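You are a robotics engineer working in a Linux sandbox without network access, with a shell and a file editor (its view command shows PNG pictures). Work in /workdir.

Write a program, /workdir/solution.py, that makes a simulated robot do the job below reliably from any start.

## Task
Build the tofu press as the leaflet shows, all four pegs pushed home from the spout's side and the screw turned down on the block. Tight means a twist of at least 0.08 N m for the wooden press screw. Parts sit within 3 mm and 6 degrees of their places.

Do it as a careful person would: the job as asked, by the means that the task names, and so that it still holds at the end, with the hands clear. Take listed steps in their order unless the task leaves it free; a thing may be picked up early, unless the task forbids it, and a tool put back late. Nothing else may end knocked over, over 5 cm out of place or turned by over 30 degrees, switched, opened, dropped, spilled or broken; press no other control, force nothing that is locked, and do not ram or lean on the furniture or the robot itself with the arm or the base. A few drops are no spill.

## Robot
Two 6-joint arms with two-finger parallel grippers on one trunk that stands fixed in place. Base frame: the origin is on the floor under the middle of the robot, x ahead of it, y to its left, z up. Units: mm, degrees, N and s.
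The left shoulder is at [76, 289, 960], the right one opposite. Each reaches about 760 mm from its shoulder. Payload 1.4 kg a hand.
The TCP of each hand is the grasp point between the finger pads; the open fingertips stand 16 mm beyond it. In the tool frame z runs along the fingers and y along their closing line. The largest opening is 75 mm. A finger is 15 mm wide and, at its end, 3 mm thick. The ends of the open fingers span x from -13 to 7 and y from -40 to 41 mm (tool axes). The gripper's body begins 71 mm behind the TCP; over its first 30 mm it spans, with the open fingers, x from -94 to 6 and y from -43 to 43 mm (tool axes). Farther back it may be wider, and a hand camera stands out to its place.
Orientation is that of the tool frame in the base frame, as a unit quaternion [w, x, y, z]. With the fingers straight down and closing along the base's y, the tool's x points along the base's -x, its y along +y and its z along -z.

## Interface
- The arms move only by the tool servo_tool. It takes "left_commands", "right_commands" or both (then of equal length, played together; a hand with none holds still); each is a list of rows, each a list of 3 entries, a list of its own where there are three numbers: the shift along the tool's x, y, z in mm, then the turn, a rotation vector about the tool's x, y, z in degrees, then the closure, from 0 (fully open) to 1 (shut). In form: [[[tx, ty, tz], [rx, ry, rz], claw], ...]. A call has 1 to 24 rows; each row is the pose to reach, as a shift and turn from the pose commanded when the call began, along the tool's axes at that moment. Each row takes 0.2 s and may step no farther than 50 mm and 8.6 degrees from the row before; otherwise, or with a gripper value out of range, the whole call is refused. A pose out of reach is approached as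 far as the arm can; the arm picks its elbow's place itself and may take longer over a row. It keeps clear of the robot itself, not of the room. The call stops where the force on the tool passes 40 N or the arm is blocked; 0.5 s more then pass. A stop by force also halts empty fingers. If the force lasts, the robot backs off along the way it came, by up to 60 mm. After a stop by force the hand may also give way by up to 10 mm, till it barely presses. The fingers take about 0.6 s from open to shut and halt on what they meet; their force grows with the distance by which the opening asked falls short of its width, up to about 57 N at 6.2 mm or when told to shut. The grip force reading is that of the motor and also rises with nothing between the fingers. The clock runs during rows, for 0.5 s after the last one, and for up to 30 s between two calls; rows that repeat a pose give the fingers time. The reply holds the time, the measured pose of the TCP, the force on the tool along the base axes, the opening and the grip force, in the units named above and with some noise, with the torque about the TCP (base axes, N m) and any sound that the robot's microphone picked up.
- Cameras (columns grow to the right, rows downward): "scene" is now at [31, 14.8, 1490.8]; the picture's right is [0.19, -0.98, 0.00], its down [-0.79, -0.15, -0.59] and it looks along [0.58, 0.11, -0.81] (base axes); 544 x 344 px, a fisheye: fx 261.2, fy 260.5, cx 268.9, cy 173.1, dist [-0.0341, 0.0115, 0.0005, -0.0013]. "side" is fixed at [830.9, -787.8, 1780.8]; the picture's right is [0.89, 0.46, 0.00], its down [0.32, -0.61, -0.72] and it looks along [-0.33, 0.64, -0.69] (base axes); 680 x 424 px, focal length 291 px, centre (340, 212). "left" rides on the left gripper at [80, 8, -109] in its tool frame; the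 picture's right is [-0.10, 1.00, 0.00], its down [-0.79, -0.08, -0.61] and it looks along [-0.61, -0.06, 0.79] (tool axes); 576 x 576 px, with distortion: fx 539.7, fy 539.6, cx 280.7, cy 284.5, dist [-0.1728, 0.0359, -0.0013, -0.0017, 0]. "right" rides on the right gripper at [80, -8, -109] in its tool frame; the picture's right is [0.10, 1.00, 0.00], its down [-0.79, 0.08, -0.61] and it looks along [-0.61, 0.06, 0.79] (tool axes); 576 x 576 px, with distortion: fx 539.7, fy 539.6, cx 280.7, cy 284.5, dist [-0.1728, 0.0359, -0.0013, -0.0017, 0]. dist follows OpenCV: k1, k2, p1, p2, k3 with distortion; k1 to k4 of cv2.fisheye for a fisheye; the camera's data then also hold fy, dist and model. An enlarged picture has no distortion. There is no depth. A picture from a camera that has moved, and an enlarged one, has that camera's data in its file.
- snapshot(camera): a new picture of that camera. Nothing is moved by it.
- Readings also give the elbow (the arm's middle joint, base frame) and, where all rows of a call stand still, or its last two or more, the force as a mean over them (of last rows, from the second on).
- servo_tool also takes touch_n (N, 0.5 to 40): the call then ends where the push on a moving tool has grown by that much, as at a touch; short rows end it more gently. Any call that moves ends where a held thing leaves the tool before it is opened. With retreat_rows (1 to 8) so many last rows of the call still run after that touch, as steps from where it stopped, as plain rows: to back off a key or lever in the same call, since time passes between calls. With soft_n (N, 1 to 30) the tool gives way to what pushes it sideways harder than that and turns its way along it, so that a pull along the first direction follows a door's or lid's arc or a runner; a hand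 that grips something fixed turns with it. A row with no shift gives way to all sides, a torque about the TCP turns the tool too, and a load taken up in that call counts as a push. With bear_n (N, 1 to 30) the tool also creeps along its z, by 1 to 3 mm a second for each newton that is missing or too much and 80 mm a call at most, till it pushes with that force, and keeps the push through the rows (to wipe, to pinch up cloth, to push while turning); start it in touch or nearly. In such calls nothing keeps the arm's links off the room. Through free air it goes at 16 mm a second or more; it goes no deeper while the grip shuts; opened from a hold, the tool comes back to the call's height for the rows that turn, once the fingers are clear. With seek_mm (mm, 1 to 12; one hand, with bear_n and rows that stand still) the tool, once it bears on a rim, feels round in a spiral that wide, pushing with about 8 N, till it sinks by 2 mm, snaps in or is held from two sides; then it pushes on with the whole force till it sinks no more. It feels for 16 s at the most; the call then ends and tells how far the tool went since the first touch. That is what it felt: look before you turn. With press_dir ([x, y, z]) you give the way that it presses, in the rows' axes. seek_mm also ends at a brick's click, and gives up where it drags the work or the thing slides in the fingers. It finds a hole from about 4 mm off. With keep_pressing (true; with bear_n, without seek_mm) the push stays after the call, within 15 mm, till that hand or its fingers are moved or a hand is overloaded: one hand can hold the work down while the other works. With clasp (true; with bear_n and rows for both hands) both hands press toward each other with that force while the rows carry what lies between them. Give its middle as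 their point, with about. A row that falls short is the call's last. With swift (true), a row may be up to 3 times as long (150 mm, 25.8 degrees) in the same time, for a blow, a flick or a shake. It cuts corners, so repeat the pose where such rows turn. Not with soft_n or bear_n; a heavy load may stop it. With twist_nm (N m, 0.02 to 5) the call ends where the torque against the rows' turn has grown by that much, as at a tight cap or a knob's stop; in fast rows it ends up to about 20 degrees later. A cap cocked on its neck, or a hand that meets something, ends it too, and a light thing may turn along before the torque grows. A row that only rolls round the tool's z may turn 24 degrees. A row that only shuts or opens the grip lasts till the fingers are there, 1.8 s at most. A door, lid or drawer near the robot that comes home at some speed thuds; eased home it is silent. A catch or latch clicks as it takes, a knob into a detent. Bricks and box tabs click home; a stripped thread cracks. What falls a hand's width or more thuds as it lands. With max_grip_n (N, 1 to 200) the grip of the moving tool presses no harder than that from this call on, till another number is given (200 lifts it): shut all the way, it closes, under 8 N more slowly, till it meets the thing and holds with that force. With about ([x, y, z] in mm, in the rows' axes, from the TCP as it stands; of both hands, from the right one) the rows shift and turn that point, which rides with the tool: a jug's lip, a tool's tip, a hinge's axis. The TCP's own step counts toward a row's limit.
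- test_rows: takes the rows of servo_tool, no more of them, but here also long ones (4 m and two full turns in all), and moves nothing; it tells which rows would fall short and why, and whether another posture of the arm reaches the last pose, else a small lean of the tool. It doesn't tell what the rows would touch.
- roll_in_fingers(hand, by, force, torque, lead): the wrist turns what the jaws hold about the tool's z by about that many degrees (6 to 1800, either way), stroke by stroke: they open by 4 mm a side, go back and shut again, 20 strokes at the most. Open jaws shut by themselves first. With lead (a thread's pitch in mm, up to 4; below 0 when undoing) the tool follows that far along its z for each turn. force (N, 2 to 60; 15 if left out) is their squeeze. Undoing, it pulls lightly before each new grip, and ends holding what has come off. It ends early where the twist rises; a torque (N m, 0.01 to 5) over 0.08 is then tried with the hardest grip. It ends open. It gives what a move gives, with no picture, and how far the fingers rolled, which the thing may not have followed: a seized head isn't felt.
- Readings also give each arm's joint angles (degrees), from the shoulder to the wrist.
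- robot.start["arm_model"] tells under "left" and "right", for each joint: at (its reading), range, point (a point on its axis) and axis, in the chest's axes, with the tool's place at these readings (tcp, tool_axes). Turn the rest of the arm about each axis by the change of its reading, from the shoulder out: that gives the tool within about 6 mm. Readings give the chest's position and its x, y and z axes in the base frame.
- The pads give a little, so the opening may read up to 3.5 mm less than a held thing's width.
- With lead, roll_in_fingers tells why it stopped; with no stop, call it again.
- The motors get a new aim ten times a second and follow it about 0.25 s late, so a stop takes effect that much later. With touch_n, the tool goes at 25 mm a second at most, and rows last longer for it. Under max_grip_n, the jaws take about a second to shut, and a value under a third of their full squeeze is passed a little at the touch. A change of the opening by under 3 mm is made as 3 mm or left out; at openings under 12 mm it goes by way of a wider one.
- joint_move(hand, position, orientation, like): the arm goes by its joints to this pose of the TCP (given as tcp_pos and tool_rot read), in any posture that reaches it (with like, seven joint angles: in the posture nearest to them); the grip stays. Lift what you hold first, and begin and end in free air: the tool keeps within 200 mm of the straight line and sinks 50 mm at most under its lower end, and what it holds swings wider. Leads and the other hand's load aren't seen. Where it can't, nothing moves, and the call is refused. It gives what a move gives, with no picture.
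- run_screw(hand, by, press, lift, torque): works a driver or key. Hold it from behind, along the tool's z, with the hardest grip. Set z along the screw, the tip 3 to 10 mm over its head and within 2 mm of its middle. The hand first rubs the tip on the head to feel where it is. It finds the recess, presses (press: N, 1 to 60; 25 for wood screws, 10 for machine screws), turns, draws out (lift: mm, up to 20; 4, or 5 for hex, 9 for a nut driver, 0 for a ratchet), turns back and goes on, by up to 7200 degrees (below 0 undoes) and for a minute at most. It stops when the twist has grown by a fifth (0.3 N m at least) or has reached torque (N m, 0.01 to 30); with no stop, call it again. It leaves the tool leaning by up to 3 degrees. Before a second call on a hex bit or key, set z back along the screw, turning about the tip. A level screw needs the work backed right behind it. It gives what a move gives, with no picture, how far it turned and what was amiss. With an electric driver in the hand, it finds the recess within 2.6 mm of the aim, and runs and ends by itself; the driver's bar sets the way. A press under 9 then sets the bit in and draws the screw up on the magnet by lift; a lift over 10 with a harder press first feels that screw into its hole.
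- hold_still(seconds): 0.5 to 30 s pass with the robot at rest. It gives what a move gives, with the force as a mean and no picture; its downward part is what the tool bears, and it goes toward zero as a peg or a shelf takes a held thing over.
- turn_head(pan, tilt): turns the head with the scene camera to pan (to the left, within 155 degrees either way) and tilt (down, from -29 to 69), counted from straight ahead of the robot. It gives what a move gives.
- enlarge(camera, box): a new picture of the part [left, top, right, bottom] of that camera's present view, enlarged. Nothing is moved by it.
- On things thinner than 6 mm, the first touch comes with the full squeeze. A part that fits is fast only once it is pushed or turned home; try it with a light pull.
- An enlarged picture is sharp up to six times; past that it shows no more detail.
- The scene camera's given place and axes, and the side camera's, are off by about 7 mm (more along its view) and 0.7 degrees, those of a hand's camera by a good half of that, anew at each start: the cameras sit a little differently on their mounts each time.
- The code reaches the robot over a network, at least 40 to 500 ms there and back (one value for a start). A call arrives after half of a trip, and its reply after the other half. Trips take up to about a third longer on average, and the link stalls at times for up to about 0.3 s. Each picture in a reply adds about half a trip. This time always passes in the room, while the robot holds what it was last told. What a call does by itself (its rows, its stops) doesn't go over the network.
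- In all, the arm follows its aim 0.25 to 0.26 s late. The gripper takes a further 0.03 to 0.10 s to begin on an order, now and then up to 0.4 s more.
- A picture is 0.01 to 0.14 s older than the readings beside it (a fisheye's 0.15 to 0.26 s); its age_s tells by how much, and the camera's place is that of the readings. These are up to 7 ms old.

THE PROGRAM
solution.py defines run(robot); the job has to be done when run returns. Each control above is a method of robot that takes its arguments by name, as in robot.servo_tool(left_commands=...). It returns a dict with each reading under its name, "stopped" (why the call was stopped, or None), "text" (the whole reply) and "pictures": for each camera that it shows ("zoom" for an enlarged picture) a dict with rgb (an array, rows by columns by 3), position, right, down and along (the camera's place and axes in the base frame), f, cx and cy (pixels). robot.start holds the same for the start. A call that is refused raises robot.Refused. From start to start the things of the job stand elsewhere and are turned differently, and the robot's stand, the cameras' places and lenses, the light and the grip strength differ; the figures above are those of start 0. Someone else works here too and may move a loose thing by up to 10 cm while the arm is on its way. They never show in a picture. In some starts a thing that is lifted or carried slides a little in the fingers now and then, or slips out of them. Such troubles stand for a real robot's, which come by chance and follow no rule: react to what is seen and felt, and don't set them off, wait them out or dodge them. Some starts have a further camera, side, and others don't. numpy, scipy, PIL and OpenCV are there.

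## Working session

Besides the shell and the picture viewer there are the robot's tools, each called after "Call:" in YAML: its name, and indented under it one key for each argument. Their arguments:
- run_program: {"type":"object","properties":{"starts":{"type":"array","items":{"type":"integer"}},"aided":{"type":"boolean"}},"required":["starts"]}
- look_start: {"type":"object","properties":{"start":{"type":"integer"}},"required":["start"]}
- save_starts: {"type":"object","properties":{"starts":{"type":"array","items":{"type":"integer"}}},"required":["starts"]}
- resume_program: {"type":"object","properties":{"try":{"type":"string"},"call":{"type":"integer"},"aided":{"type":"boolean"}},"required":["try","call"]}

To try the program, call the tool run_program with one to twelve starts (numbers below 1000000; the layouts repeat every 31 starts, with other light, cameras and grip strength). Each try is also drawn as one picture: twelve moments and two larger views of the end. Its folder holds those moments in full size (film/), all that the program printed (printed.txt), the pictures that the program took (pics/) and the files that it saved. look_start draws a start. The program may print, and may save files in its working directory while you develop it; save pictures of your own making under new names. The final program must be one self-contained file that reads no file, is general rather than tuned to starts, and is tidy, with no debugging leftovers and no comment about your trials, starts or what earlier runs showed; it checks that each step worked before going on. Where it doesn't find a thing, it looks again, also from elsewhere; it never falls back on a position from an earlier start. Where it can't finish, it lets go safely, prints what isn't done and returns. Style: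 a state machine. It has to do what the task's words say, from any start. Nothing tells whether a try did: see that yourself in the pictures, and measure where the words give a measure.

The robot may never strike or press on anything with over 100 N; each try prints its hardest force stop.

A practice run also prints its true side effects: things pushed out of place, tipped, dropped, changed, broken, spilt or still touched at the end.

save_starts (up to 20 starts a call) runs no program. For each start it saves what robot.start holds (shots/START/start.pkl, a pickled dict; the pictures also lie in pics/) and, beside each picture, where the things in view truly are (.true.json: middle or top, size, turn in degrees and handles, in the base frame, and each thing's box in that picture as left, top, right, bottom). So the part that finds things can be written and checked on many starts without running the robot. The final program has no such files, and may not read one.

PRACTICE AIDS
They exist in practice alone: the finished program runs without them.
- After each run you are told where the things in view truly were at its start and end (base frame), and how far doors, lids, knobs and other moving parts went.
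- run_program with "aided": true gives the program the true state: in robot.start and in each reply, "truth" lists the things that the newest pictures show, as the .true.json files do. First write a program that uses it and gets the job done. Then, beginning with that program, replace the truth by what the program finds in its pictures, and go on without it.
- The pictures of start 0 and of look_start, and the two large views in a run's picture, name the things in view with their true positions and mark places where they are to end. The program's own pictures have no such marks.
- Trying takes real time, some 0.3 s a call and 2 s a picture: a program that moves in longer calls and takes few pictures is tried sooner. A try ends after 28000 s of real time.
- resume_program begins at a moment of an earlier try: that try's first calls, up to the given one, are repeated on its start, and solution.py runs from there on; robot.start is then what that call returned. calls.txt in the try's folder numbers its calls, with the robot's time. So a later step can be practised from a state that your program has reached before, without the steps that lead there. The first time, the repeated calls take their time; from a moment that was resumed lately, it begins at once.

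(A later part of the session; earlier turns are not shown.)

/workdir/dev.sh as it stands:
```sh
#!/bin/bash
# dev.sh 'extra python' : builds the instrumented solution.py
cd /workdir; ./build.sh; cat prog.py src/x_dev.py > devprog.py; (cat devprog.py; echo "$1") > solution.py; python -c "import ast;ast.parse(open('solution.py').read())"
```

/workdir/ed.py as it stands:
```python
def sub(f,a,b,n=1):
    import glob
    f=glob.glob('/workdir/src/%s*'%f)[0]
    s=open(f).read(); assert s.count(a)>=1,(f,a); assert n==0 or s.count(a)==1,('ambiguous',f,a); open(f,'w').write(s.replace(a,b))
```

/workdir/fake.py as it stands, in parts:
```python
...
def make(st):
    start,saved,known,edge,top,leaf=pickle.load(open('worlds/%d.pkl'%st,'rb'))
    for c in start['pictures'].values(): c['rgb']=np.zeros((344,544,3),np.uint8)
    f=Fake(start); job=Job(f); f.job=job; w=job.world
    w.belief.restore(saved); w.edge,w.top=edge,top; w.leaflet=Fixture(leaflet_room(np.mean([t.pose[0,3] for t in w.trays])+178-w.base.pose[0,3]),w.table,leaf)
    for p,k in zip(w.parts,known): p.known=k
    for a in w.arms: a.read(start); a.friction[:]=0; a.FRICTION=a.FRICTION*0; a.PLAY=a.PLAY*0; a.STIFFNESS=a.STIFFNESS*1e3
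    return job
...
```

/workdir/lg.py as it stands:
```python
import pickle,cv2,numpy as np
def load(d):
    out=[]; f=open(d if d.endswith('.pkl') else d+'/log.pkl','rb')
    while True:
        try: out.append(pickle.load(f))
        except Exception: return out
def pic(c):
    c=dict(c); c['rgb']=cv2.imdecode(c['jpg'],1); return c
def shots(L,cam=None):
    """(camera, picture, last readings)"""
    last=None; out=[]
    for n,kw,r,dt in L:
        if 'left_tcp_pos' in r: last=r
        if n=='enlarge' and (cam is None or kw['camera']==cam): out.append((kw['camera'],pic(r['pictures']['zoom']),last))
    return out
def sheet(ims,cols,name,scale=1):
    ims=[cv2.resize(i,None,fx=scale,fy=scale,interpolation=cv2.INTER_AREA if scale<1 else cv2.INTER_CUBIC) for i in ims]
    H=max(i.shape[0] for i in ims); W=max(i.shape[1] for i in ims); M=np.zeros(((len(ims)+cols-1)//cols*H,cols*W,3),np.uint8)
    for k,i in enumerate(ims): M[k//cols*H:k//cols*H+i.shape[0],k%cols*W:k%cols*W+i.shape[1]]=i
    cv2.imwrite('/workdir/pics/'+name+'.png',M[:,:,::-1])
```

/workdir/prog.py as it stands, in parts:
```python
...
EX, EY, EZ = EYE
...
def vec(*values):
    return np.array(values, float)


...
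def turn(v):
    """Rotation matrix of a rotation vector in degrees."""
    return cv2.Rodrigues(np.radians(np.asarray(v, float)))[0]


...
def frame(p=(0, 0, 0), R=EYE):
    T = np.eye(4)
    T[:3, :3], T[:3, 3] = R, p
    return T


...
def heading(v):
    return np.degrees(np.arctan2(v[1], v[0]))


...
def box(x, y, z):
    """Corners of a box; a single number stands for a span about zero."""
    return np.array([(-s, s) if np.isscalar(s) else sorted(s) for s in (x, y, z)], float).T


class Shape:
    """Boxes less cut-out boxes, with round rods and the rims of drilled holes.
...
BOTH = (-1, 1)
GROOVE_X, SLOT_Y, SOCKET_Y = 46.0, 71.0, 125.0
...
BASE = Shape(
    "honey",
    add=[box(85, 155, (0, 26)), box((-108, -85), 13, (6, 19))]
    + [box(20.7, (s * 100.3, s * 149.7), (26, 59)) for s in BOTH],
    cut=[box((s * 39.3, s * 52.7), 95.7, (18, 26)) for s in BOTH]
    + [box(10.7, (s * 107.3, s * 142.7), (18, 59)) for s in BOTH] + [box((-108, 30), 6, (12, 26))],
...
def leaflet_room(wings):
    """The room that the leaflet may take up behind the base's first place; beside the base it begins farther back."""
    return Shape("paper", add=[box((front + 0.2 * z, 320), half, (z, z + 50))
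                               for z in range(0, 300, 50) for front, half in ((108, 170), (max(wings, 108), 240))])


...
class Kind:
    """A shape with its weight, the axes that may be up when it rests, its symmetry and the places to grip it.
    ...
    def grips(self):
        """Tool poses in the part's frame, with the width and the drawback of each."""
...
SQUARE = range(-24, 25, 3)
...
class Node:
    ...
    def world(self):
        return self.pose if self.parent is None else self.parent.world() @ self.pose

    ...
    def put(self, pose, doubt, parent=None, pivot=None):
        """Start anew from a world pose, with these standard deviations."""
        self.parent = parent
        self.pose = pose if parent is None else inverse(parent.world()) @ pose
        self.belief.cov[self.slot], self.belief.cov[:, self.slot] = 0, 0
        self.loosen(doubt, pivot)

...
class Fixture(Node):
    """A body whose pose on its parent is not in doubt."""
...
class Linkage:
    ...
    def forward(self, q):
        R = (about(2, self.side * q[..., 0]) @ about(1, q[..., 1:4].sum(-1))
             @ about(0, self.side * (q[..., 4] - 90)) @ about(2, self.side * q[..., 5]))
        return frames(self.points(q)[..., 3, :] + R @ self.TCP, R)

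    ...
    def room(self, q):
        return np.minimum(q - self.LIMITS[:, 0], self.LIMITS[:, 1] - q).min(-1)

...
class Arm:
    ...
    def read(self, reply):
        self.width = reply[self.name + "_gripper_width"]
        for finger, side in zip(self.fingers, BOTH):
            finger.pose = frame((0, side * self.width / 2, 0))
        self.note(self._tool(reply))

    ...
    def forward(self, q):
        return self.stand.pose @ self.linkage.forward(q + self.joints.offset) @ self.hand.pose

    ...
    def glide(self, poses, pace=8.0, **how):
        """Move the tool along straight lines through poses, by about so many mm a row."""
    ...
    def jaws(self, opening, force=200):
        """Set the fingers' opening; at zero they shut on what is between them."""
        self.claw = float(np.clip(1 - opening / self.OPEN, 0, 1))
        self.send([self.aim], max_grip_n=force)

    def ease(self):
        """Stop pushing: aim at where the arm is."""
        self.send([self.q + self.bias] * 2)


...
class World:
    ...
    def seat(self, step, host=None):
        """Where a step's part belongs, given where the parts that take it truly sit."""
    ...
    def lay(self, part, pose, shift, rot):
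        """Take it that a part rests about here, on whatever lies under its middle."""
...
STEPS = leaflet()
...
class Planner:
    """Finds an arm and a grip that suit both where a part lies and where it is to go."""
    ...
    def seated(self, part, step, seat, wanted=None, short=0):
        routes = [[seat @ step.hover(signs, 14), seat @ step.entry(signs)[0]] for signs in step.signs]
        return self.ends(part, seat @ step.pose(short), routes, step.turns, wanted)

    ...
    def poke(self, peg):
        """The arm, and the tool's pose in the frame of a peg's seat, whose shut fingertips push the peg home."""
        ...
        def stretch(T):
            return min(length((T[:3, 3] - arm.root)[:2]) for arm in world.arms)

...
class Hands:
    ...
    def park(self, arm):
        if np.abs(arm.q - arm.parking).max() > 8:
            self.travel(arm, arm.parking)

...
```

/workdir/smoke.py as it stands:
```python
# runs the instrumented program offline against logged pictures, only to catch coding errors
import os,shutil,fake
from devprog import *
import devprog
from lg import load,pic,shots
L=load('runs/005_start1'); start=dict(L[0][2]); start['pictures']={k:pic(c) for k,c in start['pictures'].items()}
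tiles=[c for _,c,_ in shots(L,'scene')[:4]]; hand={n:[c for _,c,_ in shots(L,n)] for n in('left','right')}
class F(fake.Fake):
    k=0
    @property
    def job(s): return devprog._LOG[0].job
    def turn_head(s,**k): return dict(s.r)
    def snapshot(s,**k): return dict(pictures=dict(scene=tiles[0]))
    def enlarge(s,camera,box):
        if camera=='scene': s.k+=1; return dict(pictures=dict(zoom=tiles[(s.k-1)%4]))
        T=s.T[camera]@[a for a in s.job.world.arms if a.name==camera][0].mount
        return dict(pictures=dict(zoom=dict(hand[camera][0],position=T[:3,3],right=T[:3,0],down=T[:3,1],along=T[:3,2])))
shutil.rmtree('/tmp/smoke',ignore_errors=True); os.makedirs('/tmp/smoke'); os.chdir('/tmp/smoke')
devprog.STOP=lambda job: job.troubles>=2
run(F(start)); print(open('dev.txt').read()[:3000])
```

```bash
cd /workdir && python - <<'E'
from ed import sub
sub('40','''        q = q - self.joints.offset
        return q, np.minimum(room, self.linkage.room(q))
''','''        q = q - self.joints.offset
        return q, np.minimum(np.minimum(room, self.linkage.room(q)), self.off_trunk(q))

    def off_trunk(self, q):
        """How far the hand and its camera keep from the robot's trunk."""
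        T = self.linkage.forward(q)
        centres = self.BULK[:, :3] @ np.swapaxes(T[..., :3, :3], -1, -2) + T[..., None, :3, 3] + self.root
        excess = np.maximum(np.abs(centres) - self.TRUNK, 0)
        return (np.linalg.norm(excess, axis=-1) - self.BULK[:, 3]).min(-1)
''')
sub('40','''    OPEN = 75.0
''','''    OPEN, TRUNK = 75.0, vec(155, 420, 930)
    BULK = np.array([(85, 0, -115, 35), (-90, 0, -85, 20), (-44, 0, -166, 40)] + [(x, s * 55, -70, 15) for x in (-90, 0) for s in BOTH])
''')
sub('20','Kind("base", BASE, pinches=[(vec(-99, 0, 12.5), 1, 26)], yaws=SQUARE),','Kind("base", BASE, pinches=[(vec(0, s * SOCKET_Y, 46), 1, 49.4) for s in BOTH], yaws=SQUARE),')
sub('20','BASE_WEIGHT = 7.5','BASE_WEIGHT = 11.0')
sub('60','''        sweep = Shape("honey", add=[box(85, 155, (0, 60)), box((-135, -85), 36, (0, 60))])''','''        sweep = Shape("honey", add=[box((-170, 85), 155, (0, 60))])''')
sub('60','[route + [berth @ frame((-15, 0, 20))]]','[route + [berth @ frame((-35, 0, 0))]]')
E
./ft.sh
```

```text
=== start 1
 4.3s screw      right cost  7.3 w57 from [320. -67. 754.] z[ 0.  0. -1.] room 31 to [ 335. -552.  754.] z[-0.  0. -1.] room 50 ASIDE
      way close fetch None 2.0 0 47 2
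 0.3s upright    right cost  6.5 w34 from [ 534. -312.  761.] z[-0.   0.5 -0.9] room 22 to [378.  92. 818.] z[ 0.9  0.  -0.5] room 38 short 0
 7.0s peg        left  cost  7.5 w16 from [339. 390. 763.] z[ 0.3  0.  -0.9] room 28 to [529.  30. 756.] z[ 0.2 -0.3 -0.9] room 31 ASIDE
 6.6s peg        left  cost 12.4 w16 from [340. 346. 763.] z[ 0.3  0.  -0.9] room 29 to [545. -59. 756.] z[ 0.2 -0.3 -0.9] room  6 ASIDE
11.9s peg        left  cost 11.1 w16 from [341. 301. 763.] z[ 0.3  0.  -0.9] room 30 to [521. -83. 756.] z[ 0.2 -0.3 -0.9] room 10 ASIDE
 6.1s peg        right cost 11.1 w16 from [342. 254. 763.] z[ 0.3  0.3 -0.9] room  6 to [ 406. -587.  756.] z[ 0.3  0.2 -0.9] room 30 ASIDE
 0.2s peg        right cost  6.6 w16 from [ 409. -584.  757.] z[-0. -0. -1.] room 38 to [ 364. -170.  784.] z[-0.   0.9 -0.5] room 28 short 28
push_home: the peg is out of reach
push_home: the peg is out of reach
Not done: peg not fitted, beam not fitted, peg not fitted, peg not fitted, screw not fitted, screw not tight
cpu 46 sim 564 looks 106
=== start 3
 2.9s grate      right cost  6.5 w14 from [377. -97. 757.] z[-0.  0. -1.] room 47 to [ 404. -520.  757.] z[ 0.  0. -1.] room 44 ASIDE
 3.2s screw      left  cost  7.3 w57 from [364. 128. 758.] z[-0.  0. -1.] room 50 to [384. 526. 758.] z[-0. -0. -1.] room 47 ASIDE
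 2.7s long board left  cost  1.7 w17 from [660. 427. 800.] z[ 0.6 -0.  -0.8] room 37 to [438. 500. 793.] z[ 0.   0.6 -0.8] room 50 ASIDE
 5.6s peg        left  cost  9.2 w16 from [383. 312. 765.] z[ 0.5 -0.  -0.9] room 32 to [561.  25. 758.] z[ 0.2 -0.5 -0.9] room 24 ASIDE
11.5s peg        left  cost 11.0 w16 from [381. 356. 764.] z[ 0.6  0.  -0.8] room 23 to [561. -81. 757.] z[ 0.2 -0.6 -0.8] room  8 ASIDE
12.1s peg        left  cost  9.8 w16 from [382. 401. 764.] z[ 0.6  0.  -0.8] room 27 to [524. -55. 757.] z[-0.  -0.6 -0.8] room 22 ASIDE
10.6s peg        right cost  9.1 w16 from [524. -64. 760.] z[-0.  0. -1.] room  5 to [367. -96. 788.] z[ 0.   0.9 -0.5] room 29 short 28
push_home: the peg is out of reach
push_home: the peg is out of reach
Not done: peg not fitted, beam not fitted, peg not fitted, peg not fitted, screw not fitted, screw not tight
cpu 57 sim 648 looks 114
=== start 6
 4.1s grate      right cost  7.1 w14 from [ 301. -219.  757.] z[-0.  0. -1.] room 25 to [ 334. -664.  757.] z[-0.  0. -1.] room 33 ASIDE
 3.9s upright    right cost  6.5 w34 from [ 555. -392.  765.] z[-0.   0.3 -0.9] room 12 to [ 274. -688.  801.] z[ 0.9  0.  -0.3] room 11 ASIDE
 0.2s peg        right cost  8.0 w16 from [303. 150. 766.] z[-0.   0.3 -1. ] room 27 to [ 409. -272.  787.] z[-0.   0.9 -0.5] room 22 short 28
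      way close fetch None 1.0 3 88 3
      way close fit peg -6.0 82 110 3
 0.3s peg        left  cost  6.6 w16 from [303. 198. 767.] z[-0. -0. -1.] room 27 to [402.   1. 787.] z[ 0.  -0.9 -0.5] room 35 short 28
push_home: the peg is out of reach
push_home: the peg is out of reach
Not done: beam not fitted, peg not fitted, peg not fitted, screw not fitted, screw not tight
cpu 18 sim 534 looks 102
=== start 7
 3.7s screw      left  cost  9.3 w57 from [368. 185. 798.] z[ 0.8  0.3 -0.5] room 23 to [438. 548. 757.] z[ 0.3 -0.4 -0.9] room 28 ASIDE
      way close fetch None 3.0 0 29 1
 2.7s long board left  cost  1.6 w17 from [633. 412. 801.] z[ 0.5 -0.  -0.9] room 27 to [548. 142. 794.] z[ 0.5  0.  -0.9] room 68 ASIDE
 0.1s upright    right cost  6.3 w34 from [ 546. -269.  765.] z[ 0.   0.5 -0.9] room 30 to [380. 144. 822.] z[ 0.9 -0.  -0.5] room 34 short 0
 3.4s upright    right cost  3.3 w34 from [ 499. -290.  766.] z[ 0.   0.3 -0.9] room 37 to [ 370. -520.  827.] z[ 0.9  0.  -0.3] room 25 ASIDE
 5.8s peg        left  cost 12.9 w16 from [355. 303. 767.] z[ 0.3 -0.  -0.9] room 36 to [532.  44. 760.] z[ 0.  -0.4 -0.9] room 10 ASIDE
 6.8s peg        left  cost 12.7 w16 from [356. 348. 767.] z[ 0.3 -0.  -0.9] room 37 to [545. -35. 760.] z[ 0.2 -0.3 -0.9] room 20 ASIDE
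12.0s peg        left  cost 11.4 w16 from [367. 392. 767.] z[-0.3  0.  -0.9] room 26 to [ 514. -117.  760.] z[ 0.1 -0.4 -0.9] room 10 ASIDE
11.5s peg        left  cost 10.5 w16 from [366. 436. 768.] z[-0.2  0.  -1. ] room 38 to [513. -35. 760.] z[ 0.2 -0.3 -1. ] room 18 ASIDE
 0.4s peg        right cost  9.2 w16 from [ 516. -123.  758.] z[ 0. -0. -1.] room 16 to [ 350. -115.  787.] z[ 0.   0.9 -0.5] room 29 short 28
push_home: the peg is out of reach
push_home: the peg is out of reach
Not done: peg not fitted, beam not fitted, peg not fitted, peg not fitted, screw not fitted, screw not tight
cpu 57 sim 671 looks 118
=== start 8
 4.0s screw      right cost  7.3 w57 from [399.  43. 754.] z[-0. -0. -1.] room 31 to [ 405. -503.  754.] z[ 0.  0. -1.] room 34 ASIDE
 0.1s upright    right cost  6.1 w34 from [ 590. -227.  761.] z[ 0.   0.5 -0.9] room 10 to [408. 185. 818.] z[ 0.9 -0.  -0.5] room 34 short 0
15.0s peg        left  cost  9.8 w16 from [393. 352. 763.] z[-0.  0. -1.] room 51 to [536. -62. 756.] z[ 0.2 -0.1 -1. ] room  9 ASIDE
29.2s peg        left  cost 13.1 w16 from [398. 485. 763.] z[-0.2  0.  -1. ] room 30 to [536.  34. 756.] z[ 0.  -0.2 -1. ] room  5 ASIDE
24.0s peg        right cost  9.3 w16 from [533.  29. 756.] z[ 0.3  0.2 -1. ] room  8 to [374. -75. 784.] z[ 0.2  0.8 -0.5] room 37 short 12
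push_home: the peg is out of reach
push_home: the peg is out of reach
Not done: peg not fitted, beam not fitted, peg not fitted, peg not fitted, screw not fitted, screw not tight
cpu 82 sim 569 looks 102
=== start 9
 4.5s screw      left  cost  7.3 w57 from [385.  50. 755.] z[ 0. -0. -1.] room 43 to [388. 486. 755.] z[ 0. -0. -1.] room 50 ASIDE
      way close fetch None 3.0 0 58 2
 0.1s upright    right cost  6.3 w34 from [ 543. -338.  763.] z[-0.   0.3 -0.9] room 18 to [ 399. -171.  843.] z[ 0.9  0.  -0.3] room 13 short 0
 7.8s peg        left  cost  8.3 w16 from [371. 381. 763.] z[ 0.5  0.  -0.9] room 32 to [549. -23. 756.] z[ 0.2 -0.5 -0.9] room 14 ASIDE
27.9s peg        left  cost  8.7 w16 from [383. 292. 764.] z[-0.3 -0.  -0.9] room 24 to [526. -93. 757.] z[ 0.1 -0.4 -0.9] room 12 ASIDE
13.6s peg        left  cost  8.6 w16 from [374. 337. 764.] z[ 0.3  0.  -0.9] room 41 to [541.  30. 757.] z[ 0.2 -0.3 -0.9] room 20 ASIDE
 6.0s peg        right cost 11.1 w16 from [374. 244. 764.] z[ 0.3  0.2 -0.9] room  5 to [ 402. -561.  757.] z[-0.3 -0.2 -0.9] room 30 ASIDE
 0.3s peg        right cost  6.0 w16 from [ 400. -563.  758.] z[-0.1 -0.1 -1. ] room 17 to [ 378. -184.  785.] z[ 0.1  0.9 -0.5] room 27 short 12
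push_home: the peg is out of reach
push_home: the peg is out of reach
Not done: peg not fitted, beam not fitted, peg not fitted, peg not fitted, screw not fitted, screw not tight
cpu 70 sim 588 looks 108
=== start 10
 5.0s screw      left  cost  7.3 w57 from [327. -25. 757.] z[ 0.  0. -1.] room 41 to [364. 534. 757.] z[ 0. -0. -1.] room 48 ASIDE
      way close fetch None 2.0 0 45 2
 4.1s long board left  cost  1.6 w17 from [619. 363. 799.] z[ 0.5 -0.  -0.9] room 49 to [512. -26. 792.] z[ 0.5  0.  -0.9] room 40 ASIDE
 0.4s upright    right cost  6.2 w34 from [ 534. -312.  764.] z[ 0.   0.5 -0.9] room 24 to [380.  94. 821.] z[ 0.9 -0.  -0.5] room 37 short 0
 5.8s peg        right cost 10.3 w16 from [346. 246. 766.] z[ 0.2  0.3 -1. ] room  6 to [ 372. -585.  759.] z[ 0.1  0.1 -1. ] room 30 ASIDE
 5.4s peg        left  cost  8.8 w16 from [344. 294. 766.] z[ 0.3 -0.  -0.9] room 33 to [547.  -2. 758.] z[ 0.3 -0.2 -0.9] room 32 ASIDE
 9.1s peg        left  cost  8.9 w16 from [345. 338. 766.] z[ 0.3 -0.  -0.9] room 34 to [514. -25. 759.] z[ 0.1 -0.3 -0.9] room  9 ASIDE
 8.3s peg        right cost  6.6 w16 from [ 373. -584.  759.] z[ 0. -0. -1.] room 41 to [ 359. -168.  787.] z[ 0.   0.9 -0.5] room 28 short 28
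push_home: the peg is out of reach
push_home: the peg is out of reach
Not done: peg not fitted, beam not fitted, peg not fitted, peg not fitted, screw not fitted, screw not tight
cpu 50 sim 601 looks 106
=== start 11
 0.3s peg        right cost  6.5 w16 from [343. 204. 762.] z[ 0.3  0.2 -0.9] room 31 to [ 390. -213.  786.] z[ 0.3  0.7 -0.7] room 43 short 12
push_home: the peg is out of reach
push_home: the peg is out of reach
Not done: peg not fitted, beam not fitted, peg not fitted, peg not fitted, screw not fitted, screw not tight
cpu 8 sim 452 looks 90
=== start 13
      way close fetch None 3.0 0 58 2
 0.0s upright    right cost  6.2 w34 from [ 566. -322.  765.] z[ 0.   0.3 -0.9] room 12 to [ 417. -173.  844.] z[ 0.9 -0.  -0.3] room 18 short 0
 2.2s peg        left  cost  7.9 w16 from [419. 254. 767.] z[-0.  0. -1.] room 47 to [420. 499. 760.] z[-0. -0. -1.] room 25 ASIDE
 0.3s peg        left  cost  9.3 w16 from [417. 505. 758.] z[ 0.2 -0.5 -0.9] room 29 to [ 391. -164.  789.] z[ 0.5 -0.6 -0.6] room  7 short 28
push_home: the peg is out of reach
push_home: the peg is out of reach
Not done: peg not fitted, beam not fitted, peg not fitted, peg not fitted, screw not fitted, screw not tight
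cpu 11 sim 517 looks 96
=== start 15
      way close fetch None 3.0 0 32 1
 2.9s peg        left  cost  8.2 w16 from [412. 301. 757.] z[ 0. -0. -1.] room 50 to [400. 543. 750.] z[-0. -0. -1.] room 38 ASIDE
 0.3s peg        left  cost  9.6 w16 from [396. 548. 748.] z[ 0.3 -0.4 -0.9] room 42 to [387. -90. 779.] z[ 0.5 -0.6 -0.6] room  4 short 28
push_home: the peg is out of reach
push_home: the peg is out of reach
Not done: peg not fitted, beam not fitted, peg not fitted, peg not fitted, screw not fitted, screw not tight
cpu 12 sim 518 looks 96
=== start 16
      way close fetch None 3.0 0 45 2
 0.1s upright    right cost  7.3 w34 from [ 528. -333.  771.] z[-0.   0.3 -0.9] room 26 to [374. 106. 850.] z[ 0.9  0.  -0.3] room 28 short 0
 4.7s peg        left  cost  8.7 w16 from [336. 395. 772.] z[ 0.3  0.  -0.9] room 25 to [514. -13. 765.] z[ 0.1 -0.3 -0.9] room 15 ASIDE
 4.7s peg        left  cost  9.9 w16 from [338. 350. 772.] z[ 0.2  0.  -1. ] room 43 to [515.  81. 765.] z[ 0.1 -0.2 -1. ] room 27 ASIDE
 5.8s peg        left  cost 12.1 w16 from [336. 305. 772.] z[ 0.3  0.  -0.9] room 25 to [571.  -2. 764.] z[ 0.3 -0.2 -0.9] room 11 ASIDE
 5.5s peg        right cost 10.8 w16 from [336. 258. 771.] z[ 0.3  0.2 -0.9] room  9 to [ 358. -575.  765.] z[ 0.3  0.2 -0.9] room 35 ASIDE
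 0.2s peg        right cost  6.6 w16 from [ 361. -572.  765.] z[-0.  0. -1.] room 41 to [ 356. -156.  793.] z[-0.   0.9 -0.5] room 28 short 28
push_home: the peg is out of reach
push_home: the peg is out of reach
Not done: peg not fitted, beam not fitted, peg not fitted, peg not fitted, screw not fitted, screw not tight
cpu 29 sim 586 looks 106
=== start 4
 3.2s grate      right cost  6.1 w14 from [ 377. -106.  751.] z[ 0.  0. -1.] room 49 to [ 428. -544.  751.] z[ 0.  0. -1.] room 38 ASIDE
 2.8s screw      left  cost  7.3 w57 from [440.  62. 751.] z[-0.  0. -1.] room 33 to [465. 543. 751.] z[ 0. -0. -1.] room 34 ASIDE
      way close fetch None 3.0 0 29 1
 0.0s upright    right cost  7.4 w34 from [ 583. -300.  760.] z[ 0.   0.2 -1. ] room 13 to [406. 156. 837.] z[ 1.  -0.1 -0.2] room 19 short 0
 6.3s peg        left  cost  9.4 w16 from [388. 306. 760.] z[ 0.3 -0.  -0.9] room 44 to [538.  71. 753.] z[ 0.1 -0.3 -0.9] room 34 ASIDE
16.9s peg        left  cost 13.2 w16 from [385. 395. 758.] z[ 0.6 -0.  -0.8] room 27 to [548. -19. 751.] z[-0.  -0.6 -0.8] room 15 ASIDE
10.2s peg        left  cost 10.5 w16 from [387. 350. 759.] z[ 0.5 -0.  -0.9] room 34 to [ 349. -160.  752.] z[ 0.5  0.  -0.9] room 26 ASIDE
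 0.2s peg        right cost  7.7 w16 from [ 353. -163.  753.] z[ 0.2  0.3 -1. ] room 48 to [ 371. -104.  781.] z[ 0.2  0.8 -0.5] room 34 short 12
push_home: the peg is out of reach
push_home: the peg is out of reach
Not done: peg not fitted, beam not fitted, peg not fitted, peg not fitted, screw not fitted, screw not tight
cpu 48 sim 624 looks 110
```

```bash
cd /workdir && cat > m1.py <<'E'
from fake import *
for st in (1,3,4,6,7,8,9,10,11,13,15,16):
    j=make(st); w=j.world
    print(st,'base',w.base.world()[:3,3].round(),'%.0f'%heading(w.base.world()[:3,0]),'edge',np.polyval(w.edge,w.base.world()[1,3]).round(),'trays',[(t.world()[:2,3].round(),round(heading(t.world()[:3,0]))) for t in w.trays])
job=make(1); w=job.world; P=job.planner
for p in w.parts[:2]+w.parts[3:]: p.known=False
w.edge=vec(0,280); w.leaflet=Fixture(leaflet_room(0),w.table,frame((900,0,0)))
for y in (0,-50,-100):
  for x in (420,440,460,480,500):
    for p in w.parts[3:]: p.known=False; p.step=None
    w.base.pose=frame((x,y,0)); out=[]
    for s in STEPS:
        part=next(p for p in w.parts if p.kind is s.kind and not p.step)
        txt=[]
        for short in s.shorts[:2]:
            c=(P.seated(part,s,w.seat(s),None,short).costs+part.kind.grips[2]).min(1); txt.append('%s%.0f'%('LR'[c.argmin()],min(c.min(),99)))
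        part.put(w.seat(s),[1]*6,w.base); part.known=True; part.step=s
        if s.kind.name=='peg':
            try: a,l=P.poke(part); txt.append('p'+a.name[0])
            except Trouble: txt.append('p-')
        out.append(s.kind.name[:3]+':'+'/'.join(txt))
    print(y,x,' '.join(out))
E
OMP_NUM_THREADS=1 python m1.py
```

```text
1 base [548. -33. 735.] -2 edge 283.0 trays [(array([480., 292.]), 1), (array([ 463., -368.]), 2)]
3 base [569.  24. 738.] -0 edge 321.0 trays [(array([524., 343.]), 0), (array([ 500., -304.]), -4)]
4 base [602.   5. 732.] -4 edge 330.0 trays [(array([527., 335.]), -1), (array([ 508., -327.]), -5)]
6 base [ 482. -135.  738.] -0 edge 233.0 trays [(array([437., 183.]), -1), (array([ 426., -457.]), 4)]
7 base [545.  14. 739.] -0 edge 283.0 trays [(array([494., 331.]), -2), (array([ 472., -321.]), -2)]
8 base [587.  60. 734.] -0 edge 332.0 trays [(array([528., 380.]), -1), (array([ 514., -274.]), -4)]
9 base [568. -46. 736.] 1 edge 325.0 trays [(array([513., 280.]), 0), (array([ 519., -372.]), 4)]
10 base [509. -31. 737.] 3 edge 278.0 trays [(array([483., 279.]), -1), (array([ 462., -367.]), 0)]
11 base [543. -79. 735.] 2 edge 279.0 trays [(array([481., 238.]), 0), (array([ 457., -400.]), 2)]
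13 base [602. -43. 738.] 0 edge 349.0 trays [(array([553., 284.]), 0), (array([ 539., -354.]), -1)]
15 base [598.  12. 728.] -4 edge 344.0 trays [(array([546., 332.]), 0), (array([ 545., -304.]), 0)]
16 base [539. -19. 743.] 4 edge 274.0 trays [(array([474., 293.]), 0), (array([ 455., -365.]), 1)]
0 420 lon:L0 lon:L0 end:L0 end:L0 gra:L3 lid:L0 blo:L0 upr:L0 upr:R0 peg:L99/R3/p- peg:L99/L3/p- bea:L0 peg:R2/L2/p- peg:L2/L2/p- scr:L0
0 440 lon:L0 lon:L0 end:L0 end:L0 gra:L3 lid:L0 blo:L0 upr:L0 upr:R0 peg:R4/R3/pl peg:L4/L3/pr bea:L0 peg:R2/L2/pr peg:L2/L2/pl scr:L0
0 460 lon:L0 lon:L0 end:L0 end:L0 gra:L3 lid:L0 blo:L0 upr:L0 upr:R0 peg:R3/R2/pl peg:L3/L2/pr bea:L0 peg:R2/L2/pl peg:L2/L2/pr scr:L0
0 480 lon:L0 lon:L0 end:L0 end:L0 gra:L3 lid:L0 blo:L0 upr:L0 upr:R0 peg:R3/R2/pl peg:L3/L2/pl bea:L1 peg:R2/L2/pl peg:L2/L2/pr scr:L0
0 500 lon:L0 lon:L0 end:L0 end:L0 gra:L3 lid:L0 blo:L0 upr:L0 upr:R0 peg:R3/R2/pl peg:L3/L2/pl bea:L1 peg:R2/L2/pl peg:L2/L2/pl scr:L0
-50 420 lon:L0 lon:L0 end:R0 end:L0 gra:R3 lid:L0 blo:L0 upr:L0 upr:R0 peg:L99/R3/p- peg:L99/L3/p- bea:R0 peg:R2/L2/p- peg:L2/L2/p- scr:L0
-50 440 lon:L0 lon:L0 end:R0 end:L0 gra:R3 lid:L0 blo:L0 upr:L0 upr:R0 peg:R4/R3/pl peg:L4/L3/pr bea:R0 peg:R2/L2/pl peg:L2/L2/pl scr:L0
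-50 460 lon:L0 lon:L0 end:L0 end:L0 gra:R3 lid:L0 blo:L0 upr:L0 upr:R0 peg:R3/R2/pl peg:L3/L2/pl bea:R0 peg:R2/L2/pl peg:L2/L2/pr scr:L0
-50 480 lon:L0 lon:L0 end:L0 end:L0 gra:R3 lid:L0 blo:L0 upr:L0 upr:R0 peg:R3/R2/pl peg:L3/L2/pl bea:R0 peg:R2/L2/pl peg:L2/L2/pl scr:L0
-50 500 lon:R0 lon:L0 end:R0 end:L0 gra:L3 lid:L0 blo:L0 upr:L0 upr:R0 peg:R3/R2/pl peg:L3/L2/pl bea:R1 peg:R2/L2/pl peg:L2/L2/pl scr:L0
-100 420 lon:L0 lon:L0 end:R0 end:L0 gra:R3 lid:L0 blo:L0 upr:L0 upr:R0 peg:L99/R3/p- peg:L99/L3/p- bea:R0 peg:R2/R2/p- peg:L2/L2/p- scr:L0
-100 440 lon:L0 lon:L0 end:R0 end:L0 gra:R3 lid:L0 blo:L0 upr:L0 upr:R0 peg:R4/R3/pl peg:L4/L3/pl bea:R0 peg:R2/R2/pl peg:L2/L2/pr scr:L0
-100 460 lon:R0 lon:L0 end:R0 end:L0 gra:R3 lid:L0 blo:L0 upr:L0 upr:R0 peg:R3/R3/pl peg:L3/L2/pl bea:R0 peg:R2/R2/pl peg:L2/L2/pl scr:L0
-100 480 lon:R0 lon:L0 end:R0 end:L0 gra:R3 lid:L0 blo:L0 upr:L0 upr:R0 peg:R3/R2/pl peg:L3/L2/pl bea:R0 peg:R2/R2/pl peg:L2/L2/pl scr:L0
-100 500 lon:R0 lon:L0 end:R0 end:L0 gra:R3 lid:R0 blo:L0 upr:L0 upr:R0 peg:R3/R2/pr peg:L3/L2/pl bea:R0 peg:R2/R2/pl peg:L2/L2/pl scr:L0
```

```bash
cd /workdir && python - <<'E'
from ed import sub
sub('60','''            x = max(np.polyval(world.edge, y) + 80, np.clip(60 + np.sqrt(425 ** 2 - (300 - abs(y)) ** 2), 385, 435))
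            poses.append(frame((x, y, now[2, 3]), turn(yaw * EZ)))''','''            poses.append(frame((max(np.polyval(world.edge, y) + 100, 462), y, now[2, 3]), turn(yaw * EZ)))''')
sub('60','''max(stretch(T) - 430, 0) for T''','''max(stretch(T) - 470, 0) for T''')
sub('60','''abs(now[0, 3] - best[0, 3]) < 22 and stretch(now) < max(stretch(best), 430) + 18''','''abs(now[0, 3] - best[0, 3]) < 16 and stretch(now) < max(stretch(best), 470) + 18''')
E
./ft.sh
```

```text
=== start 1
 4.5s screw      right cost  7.3 w57 from [320. -67. 754.] z[ 0.  0. -1.] room 31 to [ 357. -575.  754.] z[-0. -0. -1.] room 21 ASIDE
      way close fetch None 3.0 0 50 2
 2.9s peg        left  cost  7.0 w16 from [343. 390. 764.] z[-0. -0. -1.] room 56 to [361. 472. 757.] z[ 0. -0. -1.] room 51 ASIDE
 2.8s peg        left  cost  7.0 w16 from [345. 346. 764.] z[-0. -0. -1.] room 56 to [332. 524. 757.] z[ 0. -0. -1.] room 51 ASIDE
cpu 24 sim 682 looks 140
=== start 3
 4.0s grate      right cost  6.7 w14 from [377. -97. 757.] z[-0.  0. -1.] room 47 to [ 404. -520.  757.] z[ 0.  0. -1.] room 44 ASIDE
 3.7s screw      left  cost  7.3 w57 from [364. 128. 758.] z[-0.  0. -1.] room 50 to [384. 526. 758.] z[-0. -0. -1.] room 47 ASIDE
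      way close fetch None 3.0 0 23 1
      way close fetch None 0.0 0 129 3
cpu 19 sim 699 looks 140
=== start 6
 3.4s grate      right cost  7.1 w14 from [ 301. -219.  757.] z[-0.  0. -1.] room 25 to [ 334. -664.  757.] z[-0.  0. -1.] room 33 ASIDE
 6.1s upright    right cost  5.1 w34 from [ 555. -392.  765.] z[-0.   0.3 -0.9] room 12 to [ 250. -676.  801.] z[ 0.9  0.  -0.3] room 18 ASIDE
 0.2s peg        right cost  8.7 w16 from [303. 150. 766.] z[-0.   0.3 -1. ] room 27 to [ 436. -272.  787.] z[-0.   0.9 -0.5] room 17 short 28
      way close fetch None 2.0 1 89 3
      way close fit peg -6.0 83 108 3
 0.2s peg        left  cost  6.6 w16 from [303. 198. 767.] z[-0. -0. -1.] room 27 to [429.   1. 787.] z[ 0.  -0.9 -0.5] room 34 short 28
      way close fetch None 0.0 0 129 3
 1.9s peg        left  cost  4.6 w16 from [303. 242. 767.] z[-0.  0. -1.] room 27 to [392. 428. 760.] z[ 0. -0. -1.] room 49 ASIDE
 2.1s peg        left  cost  4.6 w16 from [304. 287. 767.] z[-0.  0. -1.] room 28 to [368. 356. 760.] z[ 0. -0. -1.] room 55 ASIDE
 2.3s screw      left  cost  7.3 w57 from [467. 373. 757.] z[-0.  0. -1.] room 41 to [403. 409. 757.] z[-0. -0. -1.] room 22 ASIDE
cpu 26 sim 773 looks 148
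=== start 7
 3.4s screw      left  cost  9.3 w57 from [368. 185. 798.] z[ 0.8  0.3 -0.5] room 23 to [414. 560. 757.] z[ 0.3 -0.4 -0.9] room 27 ASIDE
      way close fetch None 3.0 0 19 1
 0.3s peg        left  cost  8.8 w16 from [353. 303. 766.] z[ 0.5 -0.  -0.9] room 25 to [421. -95. 793.] z[ 0.5 -0.  -0.9] room 50 short 28
cpu 15 sim 683 looks 136
=== start 8
 2.7s screw      right cost  7.4 w57 from [399.  43. 754.] z[-0. -0. -1.] room 31 to [ 453. -479.  754.] z[ 0.  0. -1.] room 28 ASIDE
      way close fetch None 3.0 0 25 1
cpu 14 sim 674 looks 134
=== start 9
 2.8s screw      left  cost  7.3 w57 from [385.  50. 755.] z[ 0. -0. -1.] room 43 to [376. 498. 755.] z[ 0. -0. -1.] room 51 ASIDE
      way close fetch None 3.0 0 52 2
 2.5s peg        left  cost  7.0 w16 from [378. 381. 765.] z[-0. -0. -1.] room 52 to [429. 456. 758.] z[ 0. -0. -1.] room 41 ASIDE
 2.5s peg        left  cost  7.0 w16 from [379. 337. 765.] z[-0. -0. -1.] room 53 to [368. 536. 758.] z[ 0. -0. -1.] room 45 ASIDE
 0.3s peg        left  cost  6.1 w16 from [357. 536. 753.] z[ 0.8  0.  -0.6] room 37 to [ 426. -183.  787.] z[ 0.8  0.  -0.6] room 14 short 0
cpu 17 sim 698 looks 142
=== start 10
 4.6s screw      left  cost  7.3 w57 from [327. -25. 757.] z[ 0.  0. -1.] room 41 to [364. 522. 757.] z[ 0. -0. -1.] room 50 ASIDE
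      way close fetch None 3.0 0 48 2
 2.4s peg        left  cost  6.7 w16 from [349. 249. 766.] z[-0.  0. -1.] room 56 to [380. 440. 759.] z[ 0. -0. -1.] room 50 ASIDE
 2.1s peg        left  cost  6.7 w16 from [349. 293. 766.] z[-0. -0. -1.] room 56 to [416. 476. 759.] z[ 0. -0. -1.] room 43 ASIDE
 2.0s peg        left  cost  6.7 w16 from [349. 338. 766.] z[-0.  0. -1.] room 56 to [440. 440. 759.] z[ 0. -0. -1.] room 41 ASIDE
 2.1s peg        left  cost  6.7 w16 from [350. 382. 766.] z[-0. -0. -1.] room 55 to [476. 476. 759.] z[ 0. -0. -1.] room 30 ASIDE
 0.3s peg        left  cost  6.0 w16 from [369. 440. 755.] z[ 0.8 -0.  -0.6] room 22 to [ 421. -181.  789.] z[ 0.8 -0.  -0.6] room 24 short 0
cpu 27 sim 734 looks 148
=== start 11
 0.3s peg        right cost  6.5 w16 from [343. 204. 762.] z[ 0.3  0.2 -0.9] room 31 to [ 430. -213.  786.] z[ 0.3  0.7 -0.7] room 43 short 12
 2.2s screw      left  cost  8.1 w57 from [266. 140. 754.] z[-0.2  0.1 -1. ] room 20 to [395. 432. 754.] z[ 0.  -0.2 -1. ] room 50 ASIDE
cpu 13 sim 701 looks 138
=== start 13
      way close fetch None 3.0 0 54 2
cpu 11 sim 667 looks 132
=== start 15
      way close fetch None 3.0 0 27 1
 1.9s screw      left  cost  7.3 w57 from [462. 542. 747.] z[ 0. -0. -1.] room 23 to [456. 526. 748.] z[-0. -0. -1.] room 37 ASIDE
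cpu 12 sim 680 looks 136
=== start 16
      way close fetch None 3.0 0 49 2
 2.0s peg        left  cost  6.9 w16 from [340. 395. 773.] z[-0. -0. -1.] room 55 to [356. 488. 765.] z[ 0. -0. -1.] room 50 ASIDE
 2.1s peg        left  cost  6.9 w16 from [340. 350. 773.] z[-0. -0. -1.] room 55 to [380. 452. 765.] z[ 0. -0. -1.] room 49 ASIDE
 2.2s peg        left  cost  6.9 w16 from [340. 305. 773.] z[-0. -0. -1.] room 54 to [308. 524. 765.] z[ 0. -0. -1.] room 52 ASIDE
cpu 16 sim 699 looks 144
=== start 4
 2.7s grate      right cost  6.5 w14 from [ 377. -106.  751.] z[ 0.  0. -1.] room 49 to [ 428. -544.  751.] z[ 0.  0. -1.] room 38 ASIDE
 3.2s screw      left  cost  7.3 w57 from [440.  62. 751.] z[-0.  0. -1.] room 33 to [465. 543. 751.] z[ 0. -0. -1.] room 34 ASIDE
      way close fetch None 3.0 0 23 1
cpu 19 sim 719 looks 140
```

```bash
cd /workdir && python - <<'E'
from ed import sub
sub('40','''            if reply["stopped"] or "out of reach" in reply["text"]:
                self.aim = self.raw
                raise''','''            if reply["stopped"] or "out of reach" in reply["text"]:
                self.anchor(reply)
                raise''')
sub('40','''    def follow(self''','''    def anchor(self, reply):
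        """After a move that was cut short, aim at where the arm is, so that the aim is known again."""
        self.aim = self.raw
        self.read(self.world.robot.joint_move(hand=self.name, position=list(reply[self.name + "_tcp_pos"]),
                                              orientation=list(reply[self.name + "_tool_rot"]),
                                              like=list(reply[self.name + "_joint angles"])))

    def follow(self''')
sub('70','push=(0.75 * weight','push=(0.8 * weight')
sub('70','''            self.world.lay(base, arm.pose @ offset, 4, 3)
''','''            self.world.lay(base, arm.pose @ offset, 4, 3)
''')
sub('80','''            if arm.held:
                return "finish"
            self.hands.park(arm)
''','''            if arm.held:
                return "finish"
            self.hands.clear(arm)
''')
sub('80','''        for arm in self.world.arms:
            self.hands.park(arm)
        missing''','''        for arm in self.world.arms:
            self.hands.clear(arm)
        missing''')
sub('70','''    def go(self, arm, pose):''','''    def clear(self, arm):
        """Let go of anything between the fingers, draw them back and park."""
        if np.abs(arm.q - arm.parking).max() > 8:
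            arm.ease()
            arm.held = None
            if arm.claw == 1 and arm.width > 3:
                arm.jaws(arm.width + 14)
            arm.glide([arm.pose @ frame((0, 0, -Planner.STANDOFF))], 8, free=False)
            self.park(arm)

    def go(self, arm, pose):''')
E
./dev.sh 'STOP=lambda job: job.troubles>=1 or sum(p.step is not None for p in job.world.parts)>=4' && OMP_NUM_THREADS=1 python smoke.py | tail -12 | cut -c1-200
```

```text
  21    0.0 PLAN screw left cost 7.3 w57 [319.7 -67.2 754.2] [ 0.  0. -1.] step None None 0
  21    0.0 FETCH
  22    0.0     move r 18 err [0.8 0.6 0. ] [-0.   0.   0.2]  bias [ 0.  0. -0.  0. -0. -0.] F [-0.7 -0.5 -0.2] w 50.0
  24    0.0     move l 27 err [0.8 0.5 0. ] [-0.   0.   0.1]  bias [ 0.1 -0.   0.  -0.   0.   0. ] F [0.4 0.  0.4] w 75.0
  25    0.0   look left 0.4s base!24 screw!22 hand [ 0.  0. -0.][0. 0. 0.] | 
  26    0.0   look head 0.2s left:58 right:43 base:82 beam:81 grate:88 uprig:92 uprig:89 lid:68 long:80 long:71 end:77 end:72  | 
  26    0.0 TROUBLE: the screw is not where it was expected
  26    0.0 TROUBLE
  26    0.0 RECOVER
  28    0.0     move l 6 err [-0.3 -0.2 -0. ] [0. 0. 0.]  bias [ 0.1 -0.   0.  -0.   0.   0. ] F [0.4 0.  0.4] w 75.0
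  30    0.0     move l 27 err [ 0.7 -0.6  0. ] [ 0.   0.  -0.1]  bias [-0. -0.  0. -0. -0. -0.] F [0.4 0.  0.4] w 75.0
  34    0.0   survey 1s missing [] move
```

Call:
run_program:
  starts: [1,11,13]
  aided: true

```text
start 1: the program ran to its end; ended at 298 s after 165 calls; force stops 0; side effects: none; picture: runs/013_start1/film.png
truly, at the start (base frame, mm): tofu press base middle [538.0, -38.0, 771.0], turned -91.0 degrees; long side board middle [613.0, 288.0, 781.0], turned -88.0 degrees; long side board middle [558.0, 286.0, 781.0], turned -88.0 degrees; short end board middle [501.0, 329.0, 777.0], turned -88.0 degrees; short end board middle [446.0, 327.0, 777.0], turned -88.0 degrees; slatted drain grate middle [357.0, -336.0, 755.0], turned -88.0 degrees; press lid middle [460.0, -332.0, 776.0], turned -88.0 degrees; round pressure block middle [479.0, 186.0, 760.0], turned -167.0 degrees; press upright middle [605.0, -328.0, 757.0], turned 2.0 degrees; press upright middle [543.0, -331.0, 757.0], turned 2.0 degrees; cross beam middle [475.0, -463.0, 758.0], turned 2.0 degrees; locking peg middle [364.0, 380.0, 755.0], turned -88.0 degrees; locking peg middle [366.0, 336.0, 755.0], turned -88.0 degrees; locking peg middle [368.0, 292.0, 755.0], turned -88.0 degrees; locking peg middle [370.0, 248.0, 755.0], turned -88.0 degrees; wooden press screw middle [337.0, -92.0, 749.0], turned -141.0 degrees
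truly, at the end (base frame, mm): tofu press base middle [449.0, -62.0, 771.0], turned -90.0 degrees; long side board middle [415.0, -63.0, 795.0], turned -90.0 degrees; long side board middle [507.0, -63.0, 795.0], turned -90.0 degrees; short end board middle [461.0, 8.0, 799.0], turned 0.0 degrees; short end board middle [461.0, -133.0, 799.0], turned -180.0 degrees; slatted drain grate middle [357.0, -336.0, 755.0], turned -88.0 degrees; press lid middle [460.0, -332.0, 776.0], turned -88.0 degrees; round pressure block middle [479.0, 186.0, 760.0], turned -167.0 degrees; press upright middle [605.0, -328.0, 757.0], turned 2.0 degrees; press upright middle [543.0, -331.0, 757.0], turned 2.0 degrees; cross beam middle [475.0, -463.0, 758.0], turned 2.0 degrees; locking peg middle [364.0, 380.0, 755.0], turned -88.0 degrees; locking peg middle [366.0, 336.0, 755.0], turned -88.0 degrees; locking peg middle [368.0, 292.0, 755.0], turned -88.0 degrees; locking peg middle [370.0, 248.0, 755.0], turned -88.0 degrees; wooden press screw middle [346.0, -556.0, 749.0], turned -69.0 degrees
steps 4 troubles 0 calls 165 clock 297.1 cpu 34

start 11: the program ran to its end; ended at 122 s after 54 calls; force stops 0; side effects: none; picture: runs/013_start11/film.png
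truly, at the start (base frame, mm): tofu press base middle [535.0, -89.0, 771.0], turned -88.0 degrees; long side board middle [620.0, 225.0, 781.0], turned -90.0 degrees; long side board middle [565.0, 225.0, 781.0], turned -90.0 degrees; short end board middle [510.0, 270.0, 777.0], turned -90.0 degrees; short end board middle [455.0, 270.0, 777.0], turned -90.0 degrees; slatted drain grate middle [349.0, -371.0, 755.0], turned -88.0 degrees; press lid middle [452.0, -368.0, 776.0], turned -88.0 degrees; round pressure block middle [355.0, -51.0, 753.0], turned 73.0 degrees; press upright middle [597.0, -365.0, 757.0], turned 2.0 degrees; press upright middle [535.0, -367.0, 757.0], turned 2.0 degrees; cross beam middle [466.0, -499.0, 758.0], turned 2.0 degrees; locking peg middle [375.0, 327.0, 755.0], turned -90.0 degrees; locking peg middle [375.0, 283.0, 755.0], turned -90.0 degrees; locking peg middle [375.0, 239.0, 755.0], turned -90.0 degrees; locking peg middle [375.0, 195.0, 755.0], turned -90.0 degrees; wooden press screw middle [288.0, 120.0, 749.0], turned -117.0 degrees
truly, at the end (base frame, mm): tofu press base middle [435.0, 31.0, 777.0], turned -128.0 degrees; long side board middle [620.0, 225.0, 781.0], turned -90.0 degrees; long side board middle [565.0, 226.0, 781.0], turned -89.0 degrees; short end board middle [510.0, 270.0, 777.0], turned -90.0 degrees; short end board middle [455.0, 270.0, 777.0], turned -90.0 degrees; slatted drain grate middle [349.0, -371.0, 755.0], turned -88.0 degrees; press lid middle [452.0, -368.0, 776.0], turned -88.0 degrees; round pressure block middle [412.0, 416.0, 753.0], turned 134.0 degrees; press upright middle [597.0, -365.0, 757.0], turned 2.0 degrees; press upright middle [535.0, -367.0, 757.0], turned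 2.0 degrees; cross beam middle [466.0, -499.0, 758.0], turned 2.0 degrees; locking peg middle [375.0, 327.0, 755.0], turned -90.0 degrees; locking peg middle [375.0, 283.0, 755.0], turned -90.0 degrees; locking peg middle [375.0, 239.0, 755.0], turned -90.0 degrees; locking peg middle [375.0, 195.0, 755.0], turned -90.0 degrees; wooden press screw middle [288.0, 120.0, 749.0], turned -117.0 degrees
fetch: the left arm was stopped: stopped in row 16 (left hand): the held thing left the tool; the commanded pose is now the measured one
steps 0 troubles 1 calls 54 clock 122.0 cpu 20

start 13: the program ran to its end; ended at 320 s after 171 calls; force stops 0; side effects: none; picture: runs/013_start13/film.png
truly, at the start (base frame, mm): tofu press base middle [573.0, -50.0, 771.0], turned -89.0 degrees; long side board middle [670.0, 275.0, 781.0], turned -90.0 degrees; long side board middle [615.0, 275.0, 781.0], turned -90.0 degrees; short end board middle [560.0, 320.0, 777.0], turned -90.0 degrees; short end board middle [505.0, 320.0, 777.0], turned -90.0 degrees; slatted drain grate middle [414.0, -316.0, 755.0], turned -91.0 degrees; press lid middle [517.0, -317.0, 776.0], turned -91.0 degrees; round pressure block middle [359.0, 53.0, 753.0], turned -94.0 degrees; press upright middle [662.0, -322.0, 757.0], turned -1.0 degrees; press upright middle [600.0, -321.0, 757.0], turned -1.0 degrees; cross beam middle [525.0, -450.0, 758.0], turned -1.0 degrees; locking peg middle [425.0, 377.0, 755.0], turned -90.0 degrees; locking peg middle [425.0, 333.0, 755.0], turned -90.0 degrees; locking peg middle [425.0, 289.0, 755.0], turned -90.0 degrees; locking peg middle [425.0, 245.0, 755.0], turned -90.0 degrees; wooden press screw middle [479.0, 513.0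, 749.0], turned -157.0 degrees
truly, at the end (base frame, mm): tofu press base middle [434.0, -52.0, 771.0], turned -90.0 degrees; long side board middle [400.0, -52.0, 795.0], turned -90.0 degrees; long side board middle [491.0, -52.0, 795.0], turned -90.0 degrees; short end board middle [445.0, 19.0, 799.0], turned -180.0 degrees; short end board middle [447.0, -123.0, 799.0], turned -180.0 degrees; slatted drain grate middle [414.0, -316.0, 755.0], turned -91.0 degrees; press lid middle [517.0, -317.0, 776.0], turned -91.0 degrees; round pressure block middle [393.0, 487.0, 753.0], turned -54.0 degrees; press upright middle [662.0, -322.0, 757.0], turned -1.0 degrees; press upright middle [600.0, -321.0, 757.0], turned -1.0 degrees; cross beam middle [525.0, -450.0, 758.0], turned -1.0 degrees; locking peg middle [425.0, 377.0, 755.0], turned -90.0 degrees; locking peg middle [425.0, 333.0, 755.0], turned -90.0 degrees; locking peg middle [425.0, 289.0, 755.0], turned -90.0 degrees; locking peg middle [425.0, 245.0, 755.0], turned -90.0 degrees; wooden press screw middle [479.0, 513.0, 749.0], turned -157.0 degrees
steps 4 troubles 0 calls 171 clock 319.4 cpu 32
```

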